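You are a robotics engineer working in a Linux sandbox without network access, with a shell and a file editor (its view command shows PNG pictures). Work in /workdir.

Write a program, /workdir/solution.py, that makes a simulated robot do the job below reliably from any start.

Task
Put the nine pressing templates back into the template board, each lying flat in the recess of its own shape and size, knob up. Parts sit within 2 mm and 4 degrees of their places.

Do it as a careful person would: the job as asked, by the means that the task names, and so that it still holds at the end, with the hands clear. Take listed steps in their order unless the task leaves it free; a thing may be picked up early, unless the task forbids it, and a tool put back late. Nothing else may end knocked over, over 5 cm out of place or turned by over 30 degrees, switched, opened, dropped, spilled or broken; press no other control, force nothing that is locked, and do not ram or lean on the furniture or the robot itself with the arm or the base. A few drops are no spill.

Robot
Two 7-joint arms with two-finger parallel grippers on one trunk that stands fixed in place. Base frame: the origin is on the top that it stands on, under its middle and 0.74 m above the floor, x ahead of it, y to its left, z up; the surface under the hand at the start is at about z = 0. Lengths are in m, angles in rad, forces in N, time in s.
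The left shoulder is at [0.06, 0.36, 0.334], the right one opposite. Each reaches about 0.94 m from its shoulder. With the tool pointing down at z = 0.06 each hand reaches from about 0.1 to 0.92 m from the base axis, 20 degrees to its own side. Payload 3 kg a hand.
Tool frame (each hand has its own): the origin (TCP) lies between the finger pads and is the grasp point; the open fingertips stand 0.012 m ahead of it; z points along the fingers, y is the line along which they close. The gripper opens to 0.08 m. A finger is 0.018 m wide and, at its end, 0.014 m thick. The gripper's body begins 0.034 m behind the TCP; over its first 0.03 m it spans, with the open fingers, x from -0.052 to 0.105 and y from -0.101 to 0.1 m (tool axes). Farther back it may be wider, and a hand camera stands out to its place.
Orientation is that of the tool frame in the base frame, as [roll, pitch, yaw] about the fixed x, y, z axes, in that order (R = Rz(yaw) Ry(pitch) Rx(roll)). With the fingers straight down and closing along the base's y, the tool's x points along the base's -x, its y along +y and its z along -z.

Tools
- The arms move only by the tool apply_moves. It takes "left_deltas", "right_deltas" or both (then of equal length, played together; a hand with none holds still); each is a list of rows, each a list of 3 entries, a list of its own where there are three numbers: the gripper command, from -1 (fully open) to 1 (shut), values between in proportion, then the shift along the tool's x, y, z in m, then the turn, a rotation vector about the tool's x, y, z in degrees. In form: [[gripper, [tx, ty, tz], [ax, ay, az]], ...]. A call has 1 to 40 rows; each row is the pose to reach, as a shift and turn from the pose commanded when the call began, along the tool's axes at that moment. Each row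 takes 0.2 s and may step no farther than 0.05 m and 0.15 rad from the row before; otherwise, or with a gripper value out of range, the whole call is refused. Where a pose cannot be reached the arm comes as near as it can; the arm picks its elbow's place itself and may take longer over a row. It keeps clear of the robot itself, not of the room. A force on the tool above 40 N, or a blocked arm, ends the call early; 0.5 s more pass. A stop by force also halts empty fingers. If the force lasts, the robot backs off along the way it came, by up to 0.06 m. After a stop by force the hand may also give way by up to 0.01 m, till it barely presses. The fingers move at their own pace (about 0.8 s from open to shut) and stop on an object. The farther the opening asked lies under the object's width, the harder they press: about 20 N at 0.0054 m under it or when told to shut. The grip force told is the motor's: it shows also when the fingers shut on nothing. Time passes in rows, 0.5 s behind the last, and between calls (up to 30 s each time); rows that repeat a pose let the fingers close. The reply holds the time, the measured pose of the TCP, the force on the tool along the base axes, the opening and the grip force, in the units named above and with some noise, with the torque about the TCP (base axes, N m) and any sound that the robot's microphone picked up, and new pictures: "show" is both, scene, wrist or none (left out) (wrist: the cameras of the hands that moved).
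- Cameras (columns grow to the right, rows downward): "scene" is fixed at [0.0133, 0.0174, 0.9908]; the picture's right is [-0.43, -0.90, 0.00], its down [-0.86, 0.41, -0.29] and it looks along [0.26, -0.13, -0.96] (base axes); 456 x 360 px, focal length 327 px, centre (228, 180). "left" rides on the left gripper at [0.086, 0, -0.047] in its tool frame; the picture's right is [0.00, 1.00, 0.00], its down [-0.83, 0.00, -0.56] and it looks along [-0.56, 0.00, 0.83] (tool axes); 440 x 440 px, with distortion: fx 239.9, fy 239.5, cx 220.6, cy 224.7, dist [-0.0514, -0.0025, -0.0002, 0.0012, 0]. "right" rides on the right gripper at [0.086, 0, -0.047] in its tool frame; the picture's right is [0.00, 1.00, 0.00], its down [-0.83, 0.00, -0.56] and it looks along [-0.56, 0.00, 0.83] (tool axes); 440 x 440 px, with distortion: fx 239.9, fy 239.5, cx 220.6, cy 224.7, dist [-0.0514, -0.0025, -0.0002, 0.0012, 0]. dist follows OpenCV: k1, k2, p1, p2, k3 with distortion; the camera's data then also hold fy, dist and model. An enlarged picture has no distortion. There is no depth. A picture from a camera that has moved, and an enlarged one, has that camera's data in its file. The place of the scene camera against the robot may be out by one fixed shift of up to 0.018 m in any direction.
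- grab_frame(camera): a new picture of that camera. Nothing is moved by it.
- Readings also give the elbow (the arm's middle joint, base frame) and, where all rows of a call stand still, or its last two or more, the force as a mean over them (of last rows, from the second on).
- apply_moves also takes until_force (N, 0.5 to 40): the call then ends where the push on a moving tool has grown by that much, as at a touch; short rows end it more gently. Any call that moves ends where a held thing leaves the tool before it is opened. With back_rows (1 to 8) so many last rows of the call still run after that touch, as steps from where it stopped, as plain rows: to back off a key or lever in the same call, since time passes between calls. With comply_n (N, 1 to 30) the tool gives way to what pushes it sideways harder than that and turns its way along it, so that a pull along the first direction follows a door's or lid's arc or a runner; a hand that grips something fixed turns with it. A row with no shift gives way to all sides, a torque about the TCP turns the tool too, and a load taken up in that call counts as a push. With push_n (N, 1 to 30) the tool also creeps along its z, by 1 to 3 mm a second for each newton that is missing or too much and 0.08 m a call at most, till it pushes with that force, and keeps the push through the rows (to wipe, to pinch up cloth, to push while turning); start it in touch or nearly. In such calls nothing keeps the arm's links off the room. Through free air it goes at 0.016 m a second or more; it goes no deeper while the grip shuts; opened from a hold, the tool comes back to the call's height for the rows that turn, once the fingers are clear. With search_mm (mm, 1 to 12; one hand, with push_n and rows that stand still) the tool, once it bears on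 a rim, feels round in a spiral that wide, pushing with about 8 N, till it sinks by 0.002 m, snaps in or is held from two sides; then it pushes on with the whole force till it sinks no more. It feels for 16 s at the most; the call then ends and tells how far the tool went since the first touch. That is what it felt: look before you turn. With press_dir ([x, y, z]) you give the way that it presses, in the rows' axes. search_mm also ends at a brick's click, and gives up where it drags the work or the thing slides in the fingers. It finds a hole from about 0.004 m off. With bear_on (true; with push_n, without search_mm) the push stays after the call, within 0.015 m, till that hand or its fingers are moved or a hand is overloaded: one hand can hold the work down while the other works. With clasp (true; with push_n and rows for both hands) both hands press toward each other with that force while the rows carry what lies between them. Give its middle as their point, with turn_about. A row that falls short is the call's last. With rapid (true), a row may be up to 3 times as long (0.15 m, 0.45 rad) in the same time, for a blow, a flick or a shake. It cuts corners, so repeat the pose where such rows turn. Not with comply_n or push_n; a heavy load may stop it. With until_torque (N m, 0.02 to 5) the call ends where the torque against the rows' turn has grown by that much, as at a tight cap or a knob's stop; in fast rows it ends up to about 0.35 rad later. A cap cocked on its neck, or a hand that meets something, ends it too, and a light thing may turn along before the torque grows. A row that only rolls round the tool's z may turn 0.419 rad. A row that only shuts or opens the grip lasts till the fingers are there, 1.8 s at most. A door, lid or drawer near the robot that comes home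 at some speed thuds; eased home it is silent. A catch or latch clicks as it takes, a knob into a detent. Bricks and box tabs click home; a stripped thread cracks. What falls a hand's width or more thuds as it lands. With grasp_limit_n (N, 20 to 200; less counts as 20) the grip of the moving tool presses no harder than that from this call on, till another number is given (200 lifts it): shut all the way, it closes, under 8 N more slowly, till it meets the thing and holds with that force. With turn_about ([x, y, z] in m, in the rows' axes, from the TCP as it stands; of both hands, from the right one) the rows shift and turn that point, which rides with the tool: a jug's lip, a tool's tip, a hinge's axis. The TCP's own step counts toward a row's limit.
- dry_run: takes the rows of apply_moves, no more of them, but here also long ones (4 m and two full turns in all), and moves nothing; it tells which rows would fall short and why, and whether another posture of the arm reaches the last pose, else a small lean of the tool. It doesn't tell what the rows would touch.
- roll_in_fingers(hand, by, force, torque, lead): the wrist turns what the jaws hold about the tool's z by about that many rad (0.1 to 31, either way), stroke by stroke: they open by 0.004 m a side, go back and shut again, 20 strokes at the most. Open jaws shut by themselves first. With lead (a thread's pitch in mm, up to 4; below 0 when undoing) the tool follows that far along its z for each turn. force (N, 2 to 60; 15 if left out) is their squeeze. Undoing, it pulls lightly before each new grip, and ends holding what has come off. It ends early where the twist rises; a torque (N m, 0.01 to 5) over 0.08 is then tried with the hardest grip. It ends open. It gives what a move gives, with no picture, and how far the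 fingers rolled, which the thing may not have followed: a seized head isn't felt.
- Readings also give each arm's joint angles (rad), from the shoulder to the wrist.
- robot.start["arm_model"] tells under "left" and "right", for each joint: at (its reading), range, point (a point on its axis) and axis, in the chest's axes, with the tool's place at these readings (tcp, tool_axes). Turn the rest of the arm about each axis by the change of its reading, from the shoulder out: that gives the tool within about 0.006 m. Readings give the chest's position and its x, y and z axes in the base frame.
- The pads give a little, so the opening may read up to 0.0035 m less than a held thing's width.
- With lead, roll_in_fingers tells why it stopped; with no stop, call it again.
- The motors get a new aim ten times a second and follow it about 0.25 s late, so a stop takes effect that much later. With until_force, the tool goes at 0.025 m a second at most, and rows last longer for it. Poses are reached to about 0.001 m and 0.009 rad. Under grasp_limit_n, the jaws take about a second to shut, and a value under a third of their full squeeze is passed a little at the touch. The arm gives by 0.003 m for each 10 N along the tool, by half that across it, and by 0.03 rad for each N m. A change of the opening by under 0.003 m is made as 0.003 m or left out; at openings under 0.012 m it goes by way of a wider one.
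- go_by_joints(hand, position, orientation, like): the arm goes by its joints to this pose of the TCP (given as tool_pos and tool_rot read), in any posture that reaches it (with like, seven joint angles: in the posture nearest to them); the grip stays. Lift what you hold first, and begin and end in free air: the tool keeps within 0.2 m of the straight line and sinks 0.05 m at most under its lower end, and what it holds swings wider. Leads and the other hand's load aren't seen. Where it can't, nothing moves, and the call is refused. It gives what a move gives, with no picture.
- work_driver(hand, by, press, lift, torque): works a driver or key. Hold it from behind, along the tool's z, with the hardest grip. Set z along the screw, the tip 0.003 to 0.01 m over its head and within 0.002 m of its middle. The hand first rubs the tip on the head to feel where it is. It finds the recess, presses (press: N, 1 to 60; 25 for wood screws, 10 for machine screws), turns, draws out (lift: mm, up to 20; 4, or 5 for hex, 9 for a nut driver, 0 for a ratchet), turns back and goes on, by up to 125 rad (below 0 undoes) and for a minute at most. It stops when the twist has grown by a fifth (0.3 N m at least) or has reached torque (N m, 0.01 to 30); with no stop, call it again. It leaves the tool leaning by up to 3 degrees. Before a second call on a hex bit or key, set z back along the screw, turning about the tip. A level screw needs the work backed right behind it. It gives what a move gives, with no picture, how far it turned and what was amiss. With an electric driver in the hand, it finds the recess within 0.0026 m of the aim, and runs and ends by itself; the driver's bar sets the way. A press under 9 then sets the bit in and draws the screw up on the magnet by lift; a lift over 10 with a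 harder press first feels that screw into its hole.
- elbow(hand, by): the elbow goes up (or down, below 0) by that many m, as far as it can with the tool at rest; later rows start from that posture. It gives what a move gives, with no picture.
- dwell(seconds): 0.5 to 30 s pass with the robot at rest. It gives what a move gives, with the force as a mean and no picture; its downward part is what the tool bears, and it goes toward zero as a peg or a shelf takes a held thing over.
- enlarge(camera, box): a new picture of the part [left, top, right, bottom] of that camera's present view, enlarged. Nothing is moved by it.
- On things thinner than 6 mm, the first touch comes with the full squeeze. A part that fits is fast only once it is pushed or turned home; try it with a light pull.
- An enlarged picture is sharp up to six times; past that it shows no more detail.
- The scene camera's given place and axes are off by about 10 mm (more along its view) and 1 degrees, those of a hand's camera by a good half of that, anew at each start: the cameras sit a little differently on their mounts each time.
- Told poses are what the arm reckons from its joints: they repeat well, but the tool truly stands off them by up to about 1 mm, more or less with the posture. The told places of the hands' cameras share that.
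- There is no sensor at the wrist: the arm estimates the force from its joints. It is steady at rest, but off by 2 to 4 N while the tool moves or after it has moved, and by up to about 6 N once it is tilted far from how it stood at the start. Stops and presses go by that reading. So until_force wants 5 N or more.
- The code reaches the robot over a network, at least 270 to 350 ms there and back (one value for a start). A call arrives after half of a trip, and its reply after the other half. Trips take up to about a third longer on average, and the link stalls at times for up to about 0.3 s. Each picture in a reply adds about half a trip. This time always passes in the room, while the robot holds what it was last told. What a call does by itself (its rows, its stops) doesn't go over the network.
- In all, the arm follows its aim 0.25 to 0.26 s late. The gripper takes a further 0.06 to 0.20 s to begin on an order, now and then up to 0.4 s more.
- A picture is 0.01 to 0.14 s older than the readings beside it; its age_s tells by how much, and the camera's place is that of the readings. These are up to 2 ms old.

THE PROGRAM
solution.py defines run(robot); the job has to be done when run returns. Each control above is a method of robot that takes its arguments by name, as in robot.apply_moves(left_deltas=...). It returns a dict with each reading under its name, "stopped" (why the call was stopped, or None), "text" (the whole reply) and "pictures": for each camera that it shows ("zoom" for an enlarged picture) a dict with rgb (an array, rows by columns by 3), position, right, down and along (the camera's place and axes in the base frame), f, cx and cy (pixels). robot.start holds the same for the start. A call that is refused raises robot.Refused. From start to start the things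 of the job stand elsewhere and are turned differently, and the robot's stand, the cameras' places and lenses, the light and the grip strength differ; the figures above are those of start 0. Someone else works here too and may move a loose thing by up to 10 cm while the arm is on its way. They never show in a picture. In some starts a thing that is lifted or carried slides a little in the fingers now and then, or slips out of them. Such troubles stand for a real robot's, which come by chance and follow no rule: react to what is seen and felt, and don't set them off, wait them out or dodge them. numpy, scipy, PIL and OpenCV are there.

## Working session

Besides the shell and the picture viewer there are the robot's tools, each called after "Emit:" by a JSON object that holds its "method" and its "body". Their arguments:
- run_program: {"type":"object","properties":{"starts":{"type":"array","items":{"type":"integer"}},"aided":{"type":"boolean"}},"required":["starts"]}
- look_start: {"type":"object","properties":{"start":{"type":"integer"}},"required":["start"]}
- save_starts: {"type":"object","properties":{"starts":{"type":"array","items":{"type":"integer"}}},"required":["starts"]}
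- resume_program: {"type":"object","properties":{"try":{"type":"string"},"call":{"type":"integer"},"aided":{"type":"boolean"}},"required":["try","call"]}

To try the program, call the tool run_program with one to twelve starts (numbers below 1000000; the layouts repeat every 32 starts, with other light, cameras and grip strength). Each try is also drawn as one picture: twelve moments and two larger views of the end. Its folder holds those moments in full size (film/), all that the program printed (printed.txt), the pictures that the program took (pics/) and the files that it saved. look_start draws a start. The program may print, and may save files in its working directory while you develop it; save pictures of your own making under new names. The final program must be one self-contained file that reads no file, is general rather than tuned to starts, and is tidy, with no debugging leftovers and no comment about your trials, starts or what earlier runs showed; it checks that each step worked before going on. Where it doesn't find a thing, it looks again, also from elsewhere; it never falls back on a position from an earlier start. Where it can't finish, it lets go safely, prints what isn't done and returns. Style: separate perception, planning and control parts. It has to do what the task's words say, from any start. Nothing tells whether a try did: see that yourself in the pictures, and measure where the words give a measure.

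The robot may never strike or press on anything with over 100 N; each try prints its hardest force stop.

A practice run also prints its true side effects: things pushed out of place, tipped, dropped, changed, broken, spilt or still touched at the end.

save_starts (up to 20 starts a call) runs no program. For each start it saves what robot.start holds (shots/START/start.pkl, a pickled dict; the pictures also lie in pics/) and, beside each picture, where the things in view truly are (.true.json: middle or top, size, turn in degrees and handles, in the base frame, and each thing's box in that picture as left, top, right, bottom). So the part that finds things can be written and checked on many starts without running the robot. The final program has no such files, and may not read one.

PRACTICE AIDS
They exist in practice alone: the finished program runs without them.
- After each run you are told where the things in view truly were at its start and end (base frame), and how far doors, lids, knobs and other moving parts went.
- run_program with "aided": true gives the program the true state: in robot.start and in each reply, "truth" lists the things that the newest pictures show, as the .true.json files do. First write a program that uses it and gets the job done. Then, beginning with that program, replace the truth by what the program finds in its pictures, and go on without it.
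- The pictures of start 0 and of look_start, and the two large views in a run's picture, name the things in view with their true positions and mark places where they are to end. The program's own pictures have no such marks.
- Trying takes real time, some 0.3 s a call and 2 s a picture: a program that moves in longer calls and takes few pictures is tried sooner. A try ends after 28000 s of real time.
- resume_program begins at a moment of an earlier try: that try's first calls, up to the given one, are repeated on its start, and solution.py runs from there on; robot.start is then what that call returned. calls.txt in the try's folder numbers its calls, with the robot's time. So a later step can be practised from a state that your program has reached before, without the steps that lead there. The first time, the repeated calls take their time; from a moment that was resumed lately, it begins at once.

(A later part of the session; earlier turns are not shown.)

```bash
cd /workdir && cat parts/60_job.py
```

```text
# ---------------------------------------------------------------------------
# The job
# ---------------------------------------------------------------------------

WORK_DEPTH = 0.32         # the arms go no farther than this behind the middle of the board
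SURVEY_HEIGHT = 0.44
STEREO_BASE = 0.05
SPOT_RADIUS = 0.05
REFUSALS = 7
ATTEMPTS = 10
ROUNDS = 3


@dataclass
class Load:
    """A template in a hand."""
    hand: str
    template: Template
    grip: np.ndarray          # its pose in the tool frame
    refuge: np.ndarray        # where it can be laid down if need be
    spot: np.ndarray = None   # where on the table it is to go, if not into its recess
    misses: int = 0


class Job:
    def __init__(self, robot):
        self.arms = Arms(robot)
        self.cameras = Cameras(self.arms)
        self.room = Room()
        self.loose = {}           # template -> its pose, for those that lie about and are found
        self.seated = set()
        self.load = None
        self.parked = set()
        self.trails = {hand: [] for hand in HANDS}   # the postures that led from a parking place
        self.stations = []        # points of the table that the survey looks down on
        self.table_grid, self.bare = None, None

    # -- the whole --

    def run(self):
        self.clear_view()
        self.survey()
        for _ in range(ROUNDS):
            for template in self.order():
                self.put_back(template)
            self.check_board()
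            if len(self.seated) == len(TEMPLATES):
                break

    def order(self):
        """Those lying on the board first, then each hand's share, the easy ones first."""
        def rank(template):
            if template not in self.loose:
                return 4, 0.0
            transfer = self.plan(template, [])
            if self.loose[template][2, 3] > PLATE_THICKNESS:
                return 0, transfer.cost
            return (3 if transfer.hand is None else 1 + HANDS.index(transfer.hand)), transfer.cost

        return sorted((other for other in TEMPLATES if other not in self.seated), key=rank)

    def put_back(self, template):
        """Bring a template into its recess, going on from wherever a setback leaves it."""
        for _ in range(ATTEMPTS):
            try:
                if self.load is None:
                    self.fetch(template)
                if self.load is not None and self.load.spot is not None:
                    self.set_down()
                elif self.load is not None:
                    self.insert()
            except Setback as setback:
                print(f"{template.name}: {setback}")
                self.recover()
                if isinstance(setback, Impasse):
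                    break
            if template in self.seated:
                print(f"{template.name}: in its recess")
                break
        self.free_hand()

    def recover(self):
        """Notice a lost load, and get the hands off the table."""
        if self.load is not None and not self.arms.holds(self.load.hand):
            print(f"{self.load.template.name}: it has left the fingers")
            self.load = None
        for hand in set(HANDS) - self.parked:
            if self.load is None:
                self.arms.open(hand)
            rise = BOARD_HEIGHT + GRASP_HEIGHT + HOVER - self.arms.tool(hand)[2, 3]
            if rise > 0.025:
                self.withdraw(hand, min(rise, HOVER))

    def free_hand(self):
        """Lay down what is held: at its refuge, else on any free spot."""
        for _ in range(ATTEMPTS):
            load = self.load
            if load is None:
                return
            try:
                load.spot = load.refuge
                self.set_down()
            except Setback as setback:
                print(f"while laying the {load.template.name} down: {setback}")
                self.recover()
                load.refuge = self.find_refuge(load)

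    def finish(self):
        """Let go, take the hands away and tell what is left."""
        for step in [self.recover, self.free_hand] + [partial(self.park, hand) for hand in HANDS]:
            try:
                step()
            except Setback as setback:
                print(f"while clearing the hands: {setback}")
        left = [template.name for template in TEMPLATES if template not in self.seated]
        print("Not done: " + ", ".join(left) if left else "All templates are in their recesses.")

    # -- getting about --

    def seat(self, template):
        return self.room.board @ template.seat

    def update_room(self, without=None):
        self.room.joints = {hand: self.arms.joints(hand) for hand in HANDS}
        poses = [pose for template, pose in self.loose.items() if template is not without]
        poses += [self.seat(template) for template in self.seated]
        knobs = [moved(pose, (0.0, 0.0, KNOB_TOP - KNOB_RADIUS)) for pose in poses]
        for template, pose in self.loose.items():
            if template is not without and tilt_of(pose) > 0.2:
                knobs += list(moved(pose, at_height(0.8 * template.outline, 0.0)))
        self.room.knobs = np.reshape(knobs, (-1, 3))

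    def travel(self, hand, stance):
        """Bring an arm into a stance, the other one being out of the way."""
        if stance.joints is None:
            raise Setback("there is no room for the hand")
        self.park(other_hand(hand))
        self.parked.discard(hand)
        self.follow_route(hand, stance.joints)

    def follow_route(self, hand, goal):
        """Bring an arm into a posture, by another route where the robot refuses a move."""
        load = NO_SPHERES if self.load is None else load_spheres(self.load.template, self.load.grip)
        refused = []
        while len(refused) < REFUSALS:
            self.update_room()
            route = plan_route(self.room, hand, goal, load, refused)
            if route is None:
                break
            try:
                for joints in route:
                    before = self.arms.joints(hand)
                    self.arms.swing(hand, joints)
                    self.trails[hand].append(before)
                return
            except Balk:
                refused.append((before, joints))
            except Bump:
                self.room.wariness += 0.03
                self.room.balked.append((hand, goal))
                self.arms.swing(hand, before)
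                raise
        self.room.balked.append((hand, goal))
        self.leave_dead_end(hand, load)
        raise Balk("no route was found")

    def leave_dead_end(self, hand, load):
        """Go back the way that an arm came until a route to where that way began is open."""
        trail = self.trails[hand]
        while trail and plan_route(self.room, hand, trail[0], load, []) is None:
            self.arms.swing(hand, trail[-1])
            trail.pop()
            self.update_room()

    def park(self, hand):
        for attempts_left in (2, 1, 0):
            if hand in self.parked:
                return
            self.update_room()
            stance = parking_stance(self.room, hand)
            if stance.joints is None:
                raise Setback("there is no room to park")
            try:
                self.follow_route(hand, stance.joints)
                self.parked.add(hand)
                self.trails[hand].clear()
            except Balk:
                if not attempts_left:
                    raise
            finally:
                self.room.resting[hand] = self.arms.joints(hand)

    def clear_view(self):
        """Draw both hands back and above whatever may stand on the table, then park them."""
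        spheres = [arm_spheres(hand, self.arms.joints(hand)) for hand in HANDS]
        self.room.limit = max((centres[:, 0] + radii).max() for centres, radii in spheres)
        for hand in HANDS:
            tool = self.arms.tool(hand)
            back = np.clip(tool[0, 3] - 0.42, 0.0, 0.08)
            rise = max(UNSEEN_HEIGHT + 0.1 - tool[2, 3], 0.0)
            self.arms.move(hand, make_pose(None, (-back, 0.0, rise)) @ tool, pace=0.03)
        self.room.resting = {hand: self.arms.joints(hand) for hand in HANDS}
        for hand in reversed(HANDS):
            self.park(hand)

    def withdraw(self, hand, height=HOVER):
        """Draw a hand back along its fingers; a load first goes straight up, out of any recess."""
        tool = self.arms.tool(hand)
        lift = RECESS_DEPTH + 0.002 if self.load is not None and tool[2, 3] > 0.03 else 0.0
        lifted = raised(tool, lift)
        self.arms.move(hand, lifted, drawn_back(lifted, height - lift), pace=0.012)

    def go_and_look(self, target, offset, hands=None, rolls=GRASP_YAWS[::2]):
        """Point a hand's camera at a target. Returns the hand, or None if none got there."""
        hands = hands or list(self.cameras.mounts)
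        for _ in range(2):
            self.update_room()
            stances = {hand: viewing_stance(self.room, hand, target, np.array(offset), rolls)
                       for hand in hands}
            hand = min(hands, key=lambda hand: stances[hand].cost + 2.0 * (hand in self.parked))
            try:
                self.travel(hand, stances[hand])
                return hand
            except Setback as setback:
                print(f"on the way to a viewpoint: {setback}")
        return None

    # -- the survey --

    def survey(self):
        """Find the board, map the things around it, and find the templates."""
        hand = HANDS[0]
        board = self.first_sight_of_board(hand)
        self.room.limit = board[0, 3] + WORK_DEPTH
        self.stations = [np.r_[board[:2, 3] + (x, y), 0.0] for x, ys in
                         ((0.06, (0.28, 0.0, -0.28)), (-0.14, (-0.28, 0.0, 0.28))) for y in ys]
        groups = [self.stereo_views(hand) for station in self.stations
                  if self.go_and_look(station, (0.0, 0.0, SURVEY_HEIGHT), [hand])]
        self.room.board = board
        self.calibrate(hand, [view for group in groups for view in group[::2]])
        groups = [[self.cameras.adjusted(hand, view) for view in group] for group in groups]
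        stereo = [(view, stereo_heights(view, partners)) for view, *partners in groups]
        self.room.set_heights(*map_heights(stereo, self.is_known))

        views = [group[0] for group in groups]
        self.calibrate(hand, views + self.views_round_board(hand))
        views = [self.cameras.adjusted(hand, view) for view in views]
        self.table_grid = Grid.around(self.room.board[:2, 3] - (0.05, 0.0), (0.4, 0.55), 0.0025)
        for template in TEMPLATES:
            fit = self.search(template, views, self.table_grid)
            if fit is not None:
                self.loose[template] = fit.pose
        self.room.set_heights(*map_heights(stereo, self.is_known))
        for pose in self.loose.values():
            self.room.clear_round(pose[:3, 3])
        samples = [pose[:2, 3] + circle(0.05, 8) for pose in self.loose.values()]
        samples.append(moved(self.room.board, at_height(1.15 * BOARD_OUTLINE, 0.0))[:, :2])
        self.bare = map_bare_table(views, self.table_grid, np.concatenate(samples))

    def first_sight_of_board(self, hand):
        grid = Grid.around((0.4, 0.0), (0.5, 0.9), 0.004)
        fit = search_board(BoardModel(), self.cameras.scene(), grid)
        for y in (-0.2, -0.5, 0.1, 0.4):
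            if fit is None and self.go_and_look(np.array([0.38, y, 0.0]), (0, 0, 0.5), [hand]):
                fit = search_board(BoardModel(), self.cameras.shoot(hand), grid)
        if fit is None:
            raise Impasse("the board wasn't found")
        return levelled(fit.pose, BOARD_HEIGHT)

    def stereo_views(self, hand):
        """Three pictures, from here and from two places close by."""
        start, views = self.arms.tool(hand), [self.cameras.shoot(hand)]
        outward = np.r_[start[:2, 3] - SHOULDERS[hand][:2], 0.0]
        reach = np.linalg.norm(outward)
        outward *= math.copysign(STEREO_BASE, 0.45 - reach) / reach
        for turn in (-0.7, 0.7):
            self.arms.move(hand, make_pose(None, rot_z(turn) @ outward) @ start, pace=0.03)
            views.append(self.cameras.shoot(hand))
        return views

    def is_known(self, points):
        """Which points belong to the robot, the board or a template."""
        def within(centre, radius):
            return np.linalg.norm(points[:, :2] - centre[:2], axis=1) < radius

        known = over_board(self.room.board, points, 0.012) & (points[:, 2] < 0.05)
        for pose in self.loose.values():
            known |= within(pose[:, 3], 0.025) & (points[:, 2] < 0.05)
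        for shoulder in SHOULDERS.values():
            known |= within(shoulder, 0.16) & (points[:, 2] > 0.12)
        return known | (stand_gaps(points) < 0.03)

    def views_round_board(self, hand):
        """Close pictures of the board, with the camera placed and rolled in different ways."""
        views, middle = [], self.room.board[:3, 3]
        facing = math.atan2(*(middle - SHOULDERS[hand])[1::-1])
        for offset, roll in (((-0.03, 0.1, 0.23), -1.0), ((-0.14, 0.0, 0.2), 0.0),
                             ((-0.03, -0.1, 0.23), 1.0)):
            if self.go_and_look(middle, offset, [hand], facing + roll + np.array([0.0, -0.3, 0.3])):
                views.append(self.cameras.shoot(hand))
        return views

    def calibrate(self, hand, views):
        """Work out from pictures of the board how a hand's camera sits, and where the board is."""
        model, sightings = self.board_model(), []
        grid = Grid.around(self.room.board[:2, 3], 0.33, 0.004)
        for view in nearest_views(views, self.room.board[:3, 3], 6):
            fit = search_board(model, self.cameras.adjusted(hand, view), grid)
            if fit is not None:
                sightings.append((view, fit_pose(model, [view], fit.pose, FREE, CLOSE_SEARCH)))
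        if len(sightings) < 2:
            raise Setback(f"the {hand} hand's camera doesn't see enough of the board")
        self.cameras.mounts[hand], self.room.board = calibrate_mount(sightings)

    # -- looking --

    def board_model(self, extra=()):
        return BoardModel(self.seated, list(self.loose.items()) + list(extra))

    def note_loose(self, template, pose):
        self.loose[template] = pose
        self.room.clear_round(pose[:3, 3])

    def search(self, template, views, grid):
        """The best fit of a template lying flat on the table or on the board, if there is one."""
        on_board = Grid.around(self.room.board[:2, 3], 0.2, grid.cell)
        fits = (search_template(template, views, grid, 0.0)
                + search_template(template, views, on_board, BOARD_HEIGHT - 0.002))
        return best_fit(fit for fit in fits if self.room.may_hold(fit.pose[:3, 3]))

    def search_closely(self, template, views, place, reach):
        fit = self.search(template, views, Grid.around(place, reach, 0.0015))
        return fit and refit_template(template, views, fit.pose, self.room.board)
< truncated lines 336-344 >
...board, set(TEMPLATES) - self.seated)

    def clues(self, template, view, target, anywhere):
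        """Places near a target where a wide picture may show a template, the likeliest first.
        Unless `anywhere`, a patch of its colour counts only where the table was clear before."""
        plain = self.without_felt(template, view)
        patches = likely_patches(colour_patches(template, plain, target, CONTRASTS[0]), plain)
        patches.sort(key=lambda patch: math.dist(patch.place, target) - self.was_clear(patch.place)
                     - 150 * min(patch.area, 0.0012))
        places = [place for _, place, _ in patches if math.dist(place, target) < 0.35
                  and self.room.may_hold(place) and (anywhere or self.was_clear(place))]
        fit = self.search(template, [view], Grid.around(target, 0.32, 0.002))
        return places if fit is None else [fit.pose[:3, 3]] + places

    def examine(self, template, place):
        """Look closely at a place, from all sides unless the template plainly lies flat there.
        Returns the template's fit, or None."""
        views, plain = [], []
        for offset in at_height(np.r_[[(0.0, 0.0)], circle(-0.1, 3)], 0.18):
            hand = self.go_and_look(place, offset)
            if hand is None:
                continue
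            views.append(self.cameras.shoot(hand, place, 0.08))
            plain.append(self.without_felt(template, views[-1]))
            if len(views) == 1:
                flat = self.search_closely(template, views, place, 0.09)
                if flat is not None and flat.support > 0.92:
                    return flat
                if flat is None and all(plate_mask(template, plain[0], place, contrast) is None
                                        for contrast in CONTRASTS):
                    return None
        fallen = fit_fallen(template, plain, place)
        if fallen is not None and tilt_of(fallen.pose) > TOPPLED and fallen.support > 0.75:
            return fallen
        flat = self.search_closely(template, views, place, 0.09) if views else None
        return flat if flat and (not fallen or flat.support > fallen.support - 0.05) else fallen

    def find(self, template):
        """Look for a template below the hand that was used last, then all over the table."""
        busy = min(HANDS, key=lambda hand: hand in self.parked)
        here = self.arms.tool(busy)[:3, 3] * (1, 1, 0)
        stations = sorted(self.stations, key=lambda station: np.linalg.norm(station - here))
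        sights, examined = [(here, (0.0, 0.0, 0.3), False)], []
        for offset, anywhere in (((0.0, 0.0, 0.36), False), ((-0.1, 0.1, 0.3), True)):
            sights += [(station, offset, anywhere) for station in stations]
        for target, offset, anywhere in sights:
            hand = self.go_and_look(target, offset)
            if hand is None:
                continue
            fresh = (place for place in
                     self.clues(template, self.cameras.shoot(hand), target, anywhere)
                     if all(math.dist(place, other) > 0.03 for other in examined))
            for place in itertools.islice(fresh, 2):
                examined.append(place)
                fit = self.examine(template, place)
                if fit is not None:
                    self.note_loose(template, fit.pose)
                    return
        raise Impasse("it wasn't found")

    def sight_board(self, view, extra):
        """The board's pose as a close picture shows it; None if it shows too little of it."""
        fit = fit_pose(self.board_model(extra), [view], self.room.board, NUDGED, WIDE_SEARCH[1:])
        if fit.support < 0.5 or fit.count < 30:
            return None
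        self.room.board = levelled(fit.pose, self.room.board[2, 3])
        return fit.pose

    def search_moved_board(self, view):
        """The board's pose in a wide picture, wherever near its old place it is; else None."""
        grid = Grid.around(self.room.board[:2, 3], 0.33, 0.003)
        fit = search_board(self.board_model(), view, grid)
        if fit is not None and math.dist(fit.pose[:2, 3], self.room.board[:2, 3]) > 0.003:
            self.room.board = levelled(fit.pose, self.room.board[2, 3])
        return fit and fit.pose

    def sight_template(self, hand, template):
        """Look closely at a template, and note whether it is seated or where it lies."""
        expected = self.loose.pop(template)
        at_seat = is_near(expected, self.seat(template), 0.011, 0.2)
        view = self.cameras.shoot(hand, expected[:3, 3], 0.085 if at_seat else 0.065)
        if at_seat:
            board = self.sight_board(view, [(template, expected)])
            if is_seated(template, view, self.room.board if board is None else board):
                self.seated.add(template)
                return
        fit = refit_template(template, [view], expected, self.room.board)
        if fit is None or fit.support < 0.86:
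            found = self.search_closely(template, [self.cameras.shoot(hand)], expected[:3, 3], 0.18)
            fit = best_fit((fit, found))
        if fit is None:
            raise Setback("it isn't seen where it was")
        self.note_loose(template, fit.pose)

    def sight_load(self, view):
        """Measure how the held template sits in the fingers."""
        load = self.load
        if not self.arms.holds(load.hand):
            raise Setback("the fingers are empty")
        fit = fit_grip(load.template, view, load.grip)
        if fit.support > 0.5:
            load.grip = inverse(view.tool) @ fit.pose

    def inspect(self, template):
        """Go and look at a template from close above."""
        hand = self.go_and_look(self.loose[template][:3, 3], (0.0, 0.0, 0.16))
        if hand:
            self.sight_template(hand, template)

    def check_board(self):
        """Look at the whole board from two sides, and closely at any template that is in doubt."""
        middle, views = self.room.board[:3, 3], []
        for side in (-1, 1):
            hand = self.go_and_look(middle, (-0.05, 0.09 * side, 0.24))
            if hand:
                view = self.cameras.shoot(hand, middle, 0.2)
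                seen = self.search_moved_board(view)
                if seen is not None:
                    view.pose = self.room.board @ inverse(seen) @ view.pose
                    views.append(view)
        for template in TEMPLATES:
            if template in self.seated and not fit_seated(template, views, self.room.board):
                self.seated.discard(template)
                self.loose[template] = self.seat(template)
                try:
                    self.inspect(template)
                except Setback as setback:
                    print(f"{template.name}: {setback}")

    # -- handling --

    def free_spots(self, count=6):
        """Bare places on the table, well apart, where a template can be laid and taken again."""
        space = ndimage.distance_transform_edt(self.bare) * self.table_grid.cell
        points = at_height(self.table_grid.points()[::4, ::4][space[::4, ::4] > SPOT_RADIUS], 0.0)
        for pose in self.loose.values():
            points = points[np.linalg.norm(points - pose[:3, 3], axis=1) > 0.1]
        points = points[(self.room.distance_to_work(points + (0, 0, 0.06)) > 0.059)
                        & (self.room.distance_to_things(points) > SPOT_RADIUS)]
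        reach = np.linalg.norm(points[:, :2] - SHOULDERS[HANDS[0]][:2], axis=1)
        costs = (np.abs(reach - 0.42) + 0.3 * np.linalg.norm(points - self.room.board[:3, 3], axis=1)
                 - 2 * np.minimum(self.room.distance_to_things(points + (0, 0, 0.07)), 0.13))
        spots = []
        for point in points[np.argsort(costs)]:
            if len(spots) < count and all(math.dist(point, spot) > 0.08 for spot in spots):
                spots.append(point)
        return [make_pose(None, spot) for spot in spots]

    def mark_bare(self, template, pose):
        """Note that the table is free where a template lay."""
        outline = moved(pose, at_height(template.outline, 0.0))
        corners = np.round(self.table_grid.index(outline)[:, ::-1]).astype(np.int32)
        footprint = cv2.fillConvexPoly(np.zeros(self.bare.shape, np.uint8), corners, 1)
        self.bare |= cv2.dilate(footprint, disc(5)) > 0

    def find_refuge(self, load):
        self.update_room()
        pose = plan_release(self.room, load.hand, load.template, load.grip, self.free_spots())
        return load.refuge if pose is None else pose

    def plan(self, template, spots):
        self.update_room(without=template)
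        pose, transfer = self.loose[template], Transfer(np.inf)
        if tilt_of(pose) < TOPPLED:
            transfer = plan_transfer(self.room, pose, self.seat(template), spots)
        if transfer.hand is None and spots:
            transfer = plan_rescue(self.room, template, pose, spots)
        return transfer

    def fetch(self, template):
        """Go to a template and look at it closely; unless it is seated, pick it up."""
        if template not in self.loose or tilt_of(self.loose[template]) > TOPPLED:
            self.loose.pop(template, None)
            self.find(template)
        transfer = self.plan(template, self.free_spots())
        hand, expected = transfer.hand, self.loose[template]
        upright = tilt_of(expected) < TOPPLED
        if hand is None:
            if upright:
                self.inspect(template)
            if template in self.seated:
                return
            unchanged = is_near(self.loose[template], expected, 0.003, 0.05)
            raise (Impasse if unchanged else Setback)("no way to take it was found")
        if hand not in self.cameras.mounts:
            self.calibrate(hand, self.views_round_board(hand))
            self.update_room(without=template)

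        stance = stance_above(self.room, hand, expected @ transfer.grasp.tool, transfer.flipped)
        self.arms.open(hand, transfer.grasp.opening)
        self.travel(hand, stance)
        if upright:
            self.sight_template(hand, template)
        if template not in self.seated:
            if not is_near(self.loose[template], expected, 0.012, 0.15):
                raise Setback("it doesn't lie where it was seen before")
            self.pick_up(template, transfer, stance)

    def descend(self, hand, stance, near, target, pace, tolerance):
        """Go exactly to a pose near a target, then on until the target is reached or touched."""
        if not self.arms.can_reach(hand, [near, target]):
            self.room.balked.append((hand, stance.joints))
            raise Balk("the hand can't go down from here")
        self.arms.move_exactly(hand, near, tolerance)
        self.arms.move(hand, target, pace=pace, until_force=TOUCH_FORCE)

    def pick_up(self, template, transfer, stance):
        hand, grasp, pose = transfer.hand, transfer.grasp, self.loose[template]
        target = pose @ grasp.tool
        self.descend(hand, stance, drawn_back(target, 0.02), target, pace=0.004, tolerance=0.001)
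        if not is_near(self.arms.tool(hand), target, 0.003, 0.03):
            self.room.balked.append((hand, stance.joints))
            raise Setback("the hand didn't get down to it")
        grip = replace(grasp, tool=inverse(pose) @ self.arms.tool(hand)).grip()
        self.arms.shut(hand)
        if not self.arms.holds(hand) or abs(self.arms.opening(hand) - grasp.width) > 0.005:
            raise Setback("the fingers didn't close on it")

        del self.loose[template]
        self.load = Load(hand, template, grip, self.arms.tool(hand) @ grip, transfer.spot)
        self.withdraw(hand)
        if pose[2, 3] < PLATE_THICKNESS and tilt_of(pose) < LEVEL:
            self.mark_bare(template, pose)
        else:
            self.load.refuge = self.find_refuge(self.load)
        if not self.arms.holds(hand):
            raise Setback("the fingers are empty")
        if transfer.spot is None:
            self.sight_load(self.cameras.shoot(hand, self.held_pose()[:3, 3], 0.06))

    def held_pose(self):
        return self.arms.tool(self.load.hand) @ self.load.grip

    def carry_above(self, pose):
        """Bring the load to HOVER above a pose. Returns the stance taken."""
        load = self.load
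        self.update_room()
        stance = stance_above(self.room, load.hand, pose @ inverse(load.grip),
                              is_flipped(self.arms.joints(load.hand)))
        if stance.joints is None:
            load.spot = load.refuge
        self.travel(load.hand, stance)
        return stance

    def lower(self, stance, pose, above, tolerance):
        """Lower the load onto a pose, the last part straight down. Returns how high it stays."""
        hand, target = self.load.hand, pose @ inverse(self.load.grip)
        self.descend(hand, stance, raised(target, above), raised(target, -0.0015), pace=0.0015,
                     tolerance=tolerance)
        if not self.arms.holds(hand):
            raise Setback("the fingers are empty")
        return self.arms.tool(hand)[2, 3] - target[2, 3]

    def release(self):
        """Open the fingers, note where the load lies, and draw the hand back."""
        hand = self.load.hand
        self.loose[self.load.template], self.load = self.held_pose(), None
        self.arms.open(hand)
        self.withdraw(hand)

    def set_down(self):
        """Lay the load on its spot."""
        template, spot = self.load.template, self.load.spot
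        self.lower(self.carry_above(spot), spot, 0.015, tolerance=0.002)
        self.release()
        if tilt_of(spot) < TOPPLED:
            self.loose[template] = levelled(spot, 0.0)

    def insert(self):
        """Carry the load to its recess, line both up in one picture, lower it and look again."""
        load, hand, template = self.load, self.load.hand, self.load.template
        stance = self.carry_above(self.seat(template))
        view = self.cameras.shoot(hand, raised(self.held_pose(), -HOVER / 2)[:3, 3], 0.085)
        self.sight_load(view)
        board = self.sight_board(view, [(template, self.held_pose())])
        if board is None:
            self.search_moved_board(self.cameras.shoot(hand))
            raise Setback("the board isn't seen where it was")
        height = self.lower(stance, board @ template.seat, RECESS_DEPTH + 0.004, tolerance=0.0004)
        if height > 0.7 * RECESS_DEPTH:
            load.misses += 1
            on_the_rim = height < 1.8 * RECESS_DEPTH
            if load.misses < 2 or not on_the_rim:
                load.spot = None if load.misses < 2 else load.refuge
                raise Setback(f"it stayed {1000 * height:.1f} mm above its seat")
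        self.release()
        self.sight_template(hand, template)


def run(robot):
    job = Job(robot)
    try:
        job.run()
    except Setback as setback:
        print(f"Stopped early: {setback}")
    finally:
        job.finish()
```

```bash
cd /workdir && sed -n 1,360p parts/40_planning.py
```

```text
# ---------------------------------------------------------------------------
# Planning: the arms' kinematics and bulk
# ---------------------------------------------------------------------------

SHOULDERS = {"right": np.array([0.06, -0.36, 0.334]), "left": np.array([0.06, 0.36, 0.334])}
JOINT_SIGNS = {"right": np.ones(7), "left": np.array([-1.0, 1, -1, 1, -1, 1, -1])}
JOINT_LOW = np.array([-2.862, -1.727, -2.862, 0.5, -2.862, -0.575, -3.647])
JOINT_HIGH = np.array([2.862, 1.727, 2.862, 3.036, 2.862, 3.124, 2.076])
JOINT_MARGIN = 0.04
UPPER_ARM = np.array([0.0825, 0.0, 0.316])
FOREARM = np.array([-0.0825, 0.0, 0.384])
WRIST_TO_TCP = np.array([-0.088, 0.0, 0.207])

# Spheres (x, y, z, radius) about the shoulder, the elbow, the wrist and the TCP.
UPPER_ARM_SPHERES = np.array([(0, 0, 0.11, 0.062), (0, 0, 0.19, 0.062), (0.04, 0, 0.27, 0.062)])
ELBOW_SPHERES = np.array([(0, 0.05, 0, 0.06), (0, -0.05, 0, 0.06), (-0.07, 0, 0.08, 0.062),
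                          (-0.0825, 0, 0.16, 0.06)])
WRIST_SPHERES = np.array([(0, side * y, z, r) for side in (-1, 1) for y, z, r in
                          ((0.045, -0.15, 0.05), (0.06, -0.08, 0.045), (0.05, 0, 0.055))])
HAND_SPHERES = np.r_[
    [(0, 0, -0.25, 0.045), (0, 0, -0.19, 0.047), (0, 0, -0.13, 0.047), (0, 0, -0.066, 0.032),
     (0.055, 0, -0.082, 0.018), (0.086, 0, -0.058, 0.022)],
    [(x, side * y, z, r) for side in (-1, 1) for x, y, z, r in
     ((0.045, 0.045, -0.13, 0.028), (0, 0.035, -0.066, 0.032), (0, 0.07, -0.066, 0.032),
      (0, 0.085, -0.052, 0.019), (-0.04, 0.01, -0.051, 0.013), (-0.04, 0.01, -0.068, 0.013),
      (0.099, 0.012, -0.04, 0.0085))],
    finger_spheres(KNOB_OPENING)]
NO_SPHERES = np.zeros((0, 4))
WRIST_START = len(UPPER_ARM_SPHERES) + len(ELBOW_SPHERES)
HAND_START = WRIST_START + len(WRIST_SPHERES)

# The robot keeps its arms this far from each other and from their feet.
BODY_MARGIN = 0.03
# Upright cylinders (x, y, radius, top, margin): the foot of the camera's post and those of the arms.
COLUMNS = np.array([(0, 0, 0.048, 0.1, 0)]
                   + [(x, y, r, top, BODY_MARGIN) for y in (-0.36, 0.36) for x, r, top in
                      ((0.06, 0.062, 0.38), (0.057, 0.077, 0.09), (0.0, 0.1, 0.07))])
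# The post's bracket (middle, half size), and the pole that leans back from it.
BRACKET = np.array([(-0.02, 0.0, 0.102), (0.091, 0.023, 0.005)])
POLE_LEAN, POLE_RADIUS = 0.29, 0.018


def arm_frames(hand, joints):
    """The rotations after each joint, and the places of shoulder, elbow, wrist and TCP."""
    angles = np.asarray(joints) * JOINT_SIGNS[hand]
    turns = [rot_z(angles[..., 0])]
    for k in range(1, 7):
        turns.append(turns[-1] @ (rot_y if k % 2 else rot_z)(angles[..., k]))
    elbow = SHOULDERS[hand] + turns[2] @ UPPER_ARM
    wrist = elbow + turns[3] @ FOREARM
    tcp = wrist + turns[5] @ WRIST_TO_TCP
    return turns, (np.broadcast_to(SHOULDERS[hand], tcp.shape), elbow, wrist, tcp)


def tool_pose(hand, joints):
    turns, places = arm_frames(hand, joints)
    return make_pose(turns[6], places[3])


def arm_spheres(hand, joints, load=NO_SPHERES):
    """Centres and radii of the spheres of an arm and of what its hand carries."""
    turns, places = arm_frames(hand, joints)
    links = (UPPER_ARM_SPHERES, ELBOW_SPHERES, WRIST_SPHERES, np.r_[HAND_SPHERES, load])
    centres = [place[..., None, :] + spheres[:, :3] @ np.swapaxes(turns[k], -1, -2)
               for k, place, spheres in zip((2, 3, 4, 6), places, links)]
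    return np.concatenate(centres, -2), np.concatenate(links)[:, 3]


def shoulder_spheres(hand, joints):
    """Centres of the two ends of the shoulder's housing, whose radius is that of the upper arm."""
    turns, places = arm_frames(hand, joints)
    return places[0][..., None, :] + np.array([[-0.065], [0.065]]) * turns[0][..., None, :, 1]


def within_limits(joints):
    return ((joints > JOINT_LOW + JOINT_MARGIN) & (joints < JOINT_HIGH - JOINT_MARGIN)).all(-1)


def postures(hand, pose):
    """Joint angles that put the tool at a pose, for a sweep of the last joint."""
    q7 = np.arange(JOINT_LOW[6], JOINT_HIGH[6], 0.025) * JOINT_SIGNS[hand][6]
    flange = pose[:3, :3] @ rot_z(-q7)
    reach = pose[:3, 3] - flange @ WRIST_TO_TCP - SHOULDERS[hand]
    upper, fore = np.linalg.norm(UPPER_ARM), np.linalg.norm(FOREARM)
    with np.errstate(invalid="ignore", divide="ignore"):
        q4 = (np.arccos(((reach ** 2).sum(1) - upper ** 2 - fore ** 2) / (2 * upper * fore))
              + np.arctan2(UPPER_ARM[0], UPPER_ARM[2]) - np.arctan2(FOREARM[0], FOREARM[2]))
        in_forearm = rot_y(-q4) @ UPPER_ARM + FOREARM
        in_flange = np.einsum("nji,nj->ni", flange, reach)
        twist = np.arcsin(-in_flange[:, 1] / in_forearm[:, 0])
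    found = []
    for q5 in (twist, np.pi - twist):
        q6 = (np.arctan2(in_forearm[:, 0] * np.cos(q5), in_forearm[:, 2])
              - np.arctan2(in_flange[:, 0], in_flange[:, 2]))
        arm = flange @ rot_y(-q6) @ rot_z(-q5) @ rot_y(-q4)
        for sign in (1, -1):
            found.append(np.c_[np.arctan2(sign * arm[:, 1, 2], sign * arm[:, 0, 2]),
                               sign * np.arccos(np.clip(arm[:, 2, 2], -1, 1)),
                               np.arctan2(sign * arm[:, 2, 1], -sign * arm[:, 2, 0]),
                               q4, q5, q6, q7])
    middle = (JOINT_LOW + JOINT_HIGH) / 2
    joints = wrapped(np.concatenate(found) * JOINT_SIGNS[hand] - middle) + middle
    return joints[within_limits(joints)]


def dexterity(hand, joints):
    """The least singular value of the arm's Jacobian: zero where the tool loses a way to move."""
    turns, (shoulder, elbow, wrist, tcp) = arm_frames(hand, joints)
    axes = np.stack([turn[..., 1 if k % 2 else 2] for k, turn in enumerate(turns)], -2)
    levers = tcp[..., None, :] - np.stack([shoulder] * 3 + [elbow, wrist, wrist, tcp], -2)
    jacobian = np.concatenate([np.cross(axes, levers), 0.3 * axes], -1)
    return np.linalg.svd(jacobian, compute_uv=False)[..., -1]


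def cramping(joints):
    """From 0 to 1, how far the forearm is twisted while the elbow is folded up."""
    return ramp(np.abs(joints[..., 4]), 0.5, 0.9) * ramp(joints[..., 3], 2.72, 2.86)


def is_flipped(joints):
    """Whether the forearm is twisted so far that the wrist bends the other way."""
    return np.abs(joints[..., 4]) > np.pi / 2


def awkwardness(joints):
    """A cost for postures that are twisted, cramped or close to a joint's limit."""
    margins = np.minimum(joints - JOINT_LOW, JOINT_HIGH - joints)
    return (((1 - ramp(margins, 0.0, 0.3)) ** 2).sum(-1) * 1.2 + 4.0 * cramping(joints)
            + joints ** 2 @ (0.1, 0.02, 0.25, 0.0, 0.25, 0.0, 0.0))


def stand_gaps(points):
    """Distances from points to the nearest fixed part of the robot."""
    x, y, z = np.moveaxis(points, -1, 0)
    across = np.hypot(x[..., None] - COLUMNS[:, 0], y[..., None] - COLUMNS[:, 1]) - COLUMNS[:, 2]
    above = z[..., None] - COLUMNS[:, 3]
    columns = np.where(above > 0, np.hypot(np.maximum(across, 0), above), across) - COLUMNS[:, 4]
    bracket = np.linalg.norm(np.maximum(np.abs(points - BRACKET[0]) - BRACKET[1], 0), axis=-1)
    pole = np.hypot(x + POLE_LEAN * np.maximum(z - BRACKET[0, 2], 0), y) - POLE_RADIUS
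    return np.minimum.reduce([columns.min(-1), bracket, pole])


def load_spheres(template, grip):
    """Spheres in the tool frame that hold a template with the pose `grip` in that frame."""
    rim = np.r_[template.outline, (template.outline + np.roll(template.outline, 1, 0)) / 2]
    return at_height(moved(grip, np.r_[at_height(rim * 0.9, 0.004), [KNOB_HEAD]]), 0.008)


# ---------------------------------------------------------------------------
# Planning: clearances and routes
# ---------------------------------------------------------------------------

# Gaps to: things measured by stereo; the table, the board and the knobs; the robot itself.
LEAST_GAPS = np.array([0.005, 0.002, 0.003])
TRAVEL_GAPS = np.array([0.03, 0.045, 0.025])
EASY_GAPS = np.array([0.05, 0.008, 0.035])
FAIR_DEXTERITY = 0.025


def other_hand(hand):
    return HANDS[1 - HANDS.index(hand)]


class Room:
    """What an arm has to keep clear of."""

    def __init__(self):
        self.joints = {}          # hand -> its arm's joint angles
        self.resting = {}         # hand -> its arm's joint angles while the other arm moves
        self.board = None
        self.knobs = np.zeros((0, 3))
        self.balked = []          # (hand, joint angles) that the robot couldn't work from
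        self.limit = np.inf       # the x beyond which there may be a wall
        self.wariness = 0.0       # a further gap to things, for an arm that has met one
        self.measured, self.suspected, self.field = None, None, None
        self.set_heights(np.zeros(ROOM_GRID.shape), ~near_shoulders(ROOM_GRID) * UNSEEN_HEIGHT)

    def set_heights(self, measured, suspected):
        self.measured, self.suspected = measured, suspected
        solid = np.maximum(measured, suspected)[..., None] > np.arange(0.0, 0.55, ROOM_GRID.cell)
        self.field = (ndimage.distance_transform_edt(~solid) - 0.5) * ROOM_GRID.cell

    def clear_round(self, point):
        """Strike off what was mismeasured or only suspected where a template turns out to lie."""
        distances = np.linalg.norm(ROOM_GRID.points() - point[:2], axis=-1)
        mistaken = (distances < 0.035) & (self.measured > 0) & (self.measured < point[2] + 0.05)
        unfounded = (distances < 0.14) & self.suspected[distances < 0.05].any()
        if mistaken.any() or unfounded.any():
            self.set_heights(self.measured * ~mistaken, self.suspected * ~unfounded)

    def may_hold(self, point):
        """Whether a template can be at a point, which rules out those printed on things."""
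        height = ndimage.map_coordinates(self.measured, ROOM_GRID.index([point]).T, order=1)[0]
        return (height < point[2] + 0.06 and point[0] < self.limit and stand_gaps(point) > -0.04
                and not (over_board(self.board, point) and point[2] < BOARD_HEIGHT / 2))

    def distance_to_things(self, points):
        index = np.concatenate([ROOM_GRID.index(points), points[..., 2:] / ROOM_GRID.cell], -1)
        mapped = ndimage.map_coordinates(self.field, np.moveaxis(index, -1, 0), order=1,
                                         mode="nearest")
        return np.minimum(mapped, self.limit - points[..., 0])

    def distance_to_work(self, points):
        distances = points[..., 2]
        if self.board is not None:
            beyond = moved(inverse(self.board), points)
            beyond[..., :2] = np.abs(beyond[..., :2]) - BOARD_OUTLINE.max(0)
            distances = np.minimum(distances, np.linalg.norm(np.maximum(beyond, 0), axis=-1))
        if len(self.knobs):
            to_knobs = cdist(points.reshape(-1, 3), self.knobs).min(1) - 1.3 * KNOB_RADIUS
            distances = np.minimum(distances, to_knobs.reshape(distances.shape))
        return distances

    def distance_to_other_arm(self, hand, points):
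        other = other_hand(hand)
        centres, radii = arm_spheres(other, self.resting[other])
        centres = np.r_[centres, shoulder_spheres(other, self.resting[other])]
        radii = np.r_[radii, radii[0], radii[0]]
        return (cdist(points.reshape(-1, 3), centres) - radii).min(1).reshape(points.shape[:-1])

    def admits(self, pose, spheres=HAND_SPHERES):
        """Whether there is room for a hand alone."""
        centres = moved(pose, spheres[:, :3])
        distances = (self.distance_to_things(centres), self.distance_to_work(centres),
                     stand_gaps(centres))
        return ((distances - spheres[:, 3]).min(1) >= LEAST_GAPS).all()

    def gaps(self, hand, joints, load=NO_SPHERES):
        """The three gaps for each of many postures."""
        centres, radii = arm_spheres(hand, joints, load)
        robot = self.distance_to_other_arm(hand, centres) - BODY_MARGIN - 0.003
        own = np.concatenate([shoulder_spheres(hand, joints), centres[:, :2]], 1)
        outer = centres[:, WRIST_START:]
        to_own = np.linalg.norm(outer[:, :, None] - own[:, None], axis=-1).min(2) - radii[0]
        to_own[:, :HAND_START - WRIST_START] += 0.04   # the joints' limits keep the forearm off
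        robot[:, WRIST_START:] = np.minimum.reduce([robot[:, WRIST_START:], to_own,
                                                    stand_gaps(outer)])
        robot[:, 2:WRIST_START] = np.minimum(robot[:, 2:WRIST_START],
                                             stand_gaps(centres[:, 2:WRIST_START]))
        distances = (self.distance_to_things(centres), self.distance_to_work(centres), robot)
        return (distances - radii).min(2).T

    def costs(self, hand, joints, load=NO_SPHERES):
        """How bad it is to stand in each of many postures; infinite where there is no room."""
        gaps = self.gaps(hand, joints, load)
        costs = awkwardness(joints) + (1 - ramp(gaps, 0.0, EASY_GAPS)) ** 2 @ (4.0, 1.0, 3.0)
        costs += 2.0 * (1 - ramp(dexterity(hand, joints), 0.0, FAIR_DEXTERITY))
        for balked_hand, balked in self.balked:
            if balked_hand == hand:
                costs += 4.0 * np.exp(-((joints - balked) ** 2).sum(1) / 0.25)
        return np.where((gaps > LEAST_GAPS).all(1), costs, np.inf)


@dataclass
class Stance:
    """A posture from which a hand does something, and what it costs."""
    cost: float
    joints: np.ndarray = None


def cheapest(joints, costs):
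    if not len(costs) or np.isinf(costs.min()):
        return Stance(np.inf)
    return Stance(costs.min(), joints[costs.argmin()])


def likely_postures(room, hand, pose):
    """A thinned set of the less awkward postures for a pose."""
    if not room.admits(pose):
        return np.zeros((0, 7))
    joints = postures(hand, pose)
    joints = joints[np.argsort(awkwardness(joints))]
    chosen = []
    for kind in (joints[~is_flipped(joints)], joints[is_flipped(joints)]):
        ranks = np.unique((np.linspace(0, 1, 26) ** 2 * (len(kind) - 1)).astype(int))
        chosen.append(kind[ranks] if len(kind) else kind)
    return np.concatenate(chosen)


def stance_at(room, hand, pose):
    """The best posture for a pose, with some regard to the way there."""
    joints = likely_postures(room, hand, pose)
    if not len(joints):
        return Stance(np.inf)
    way = np.abs(joints - room.joints[hand]).max(1)
    return cheapest(joints, room.costs(hand, joints) + 0.2 * way)


def drawn_back(pose, height):
    """A tool's pose after it has backed off along its fingers until it is so much higher."""
    return pose @ make_pose(None, (0.0, 0.0, height / min(pose[2, 2], -0.5)))


def stances_above(room, hand, pose):
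    """With the wrist not flipped and flipped: the best posture HOVER above a pose from which the
    tool can go straight to it."""
    low = likely_postures(room, hand, pose)
    high = postures(hand, drawn_back(pose, HOVER)) if len(low) else low
    if not len(high):
        return [Stance(np.inf)] * 2
    apart = cdist(low, high, "chebyshev")
    high = high[(apart + 0.3 * awkwardness(high)).argmin(1)]
    change = np.abs(high - low).max(1)
    costs = (0.6, 0.4) @ room.costs(hand, np.r_[low, high]).reshape(2, -1) + change ** 2
    return [cheapest(high, np.where((change < 0.9) & (is_flipped(high) == flipped), costs, np.inf))
            for flipped in (False, True)]


def stance_above(room, hand, pose, flipped):
    """The best of those postures, with a preference for one way of the wrist."""
    stances = stances_above(room, hand, pose)
    liked, other = stances[int(flipped)], stances[1 - int(flipped)]
    return liked if liked.cost <= other.cost + FLIP_COST else other


def plan_route(room, hand, goal, load, refused):
    """Postures that lead to a goal with a clear, straight way in joint space between each two.
    `refused` holds the (from, to) that the robot wouldn't do; the more of them there are, the
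    farther the route keeps from singular postures, if it can."""
    for caution in range(min(len(refused), 3), -1, -1):
        route = search_route(room, hand, goal, load, refused, FAIR_DEXTERITY * caution / 3)
        if route:
            return route
    return None


def search_route(room, hand, goal, load, refused, least_dexterity):
    ends = np.array([room.joints[hand], goal])
    end_places = arm_frames(hand, ends)[1][3]
    wanted = np.r_[TRAVEL_GAPS + (room.wariness, 0.0, 0.0), least_dexterity]

    def margins(joints):
        return np.c_[room.gaps(hand, joints, load), dexterity(hand, joints)]

    at_ends = margins(ends)
    at_ends -= 0.15 * np.abs(at_ends) + 0.001

    def clear(joints):
        turns, places = arm_frames(hand, joints)
        away = cdist(places[3], end_places) + 0.05 * cdist(joints, ends, "chebyshev")
        needed = (at_ends + 0.12 * np.maximum(away[:, :, None] - 0.05, 0)).min(1)
        return ((margins(joints) >= np.minimum(needed, wanted)).all(1) & (turns[6][:, 2, 2] < -0.3)
                & (cramping(joints) <= max(cramping(ends).max(), 0.3)))

    def is_open(start, end):
        halts = [start] + stops(start, end)
        if any(np.abs(np.subtract(move, other)).max() < 0.25
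               for move in zip(halts, halts[1:]) for other in refused):
            return False
        return clear(np.linspace(start, end, 3 + int(np.abs(end - start).max() / 0.03))).all()

    nodes = ends
    random = np.random.default_rng([len(room.balked), len(refused)])
    for spread in (0.0, 0.1, 0.3, 0.6, 1.0):
        if spread:
            extra = route_samples(hand, ends, spread, random)
            nodes = np.r_[nodes, extra[clear(extra)]]
        path = lazy_shortest_path(cdist(nodes, nodes) + 0.5, lambda a, b: is_open(nodes[a], nodes[b]))
```

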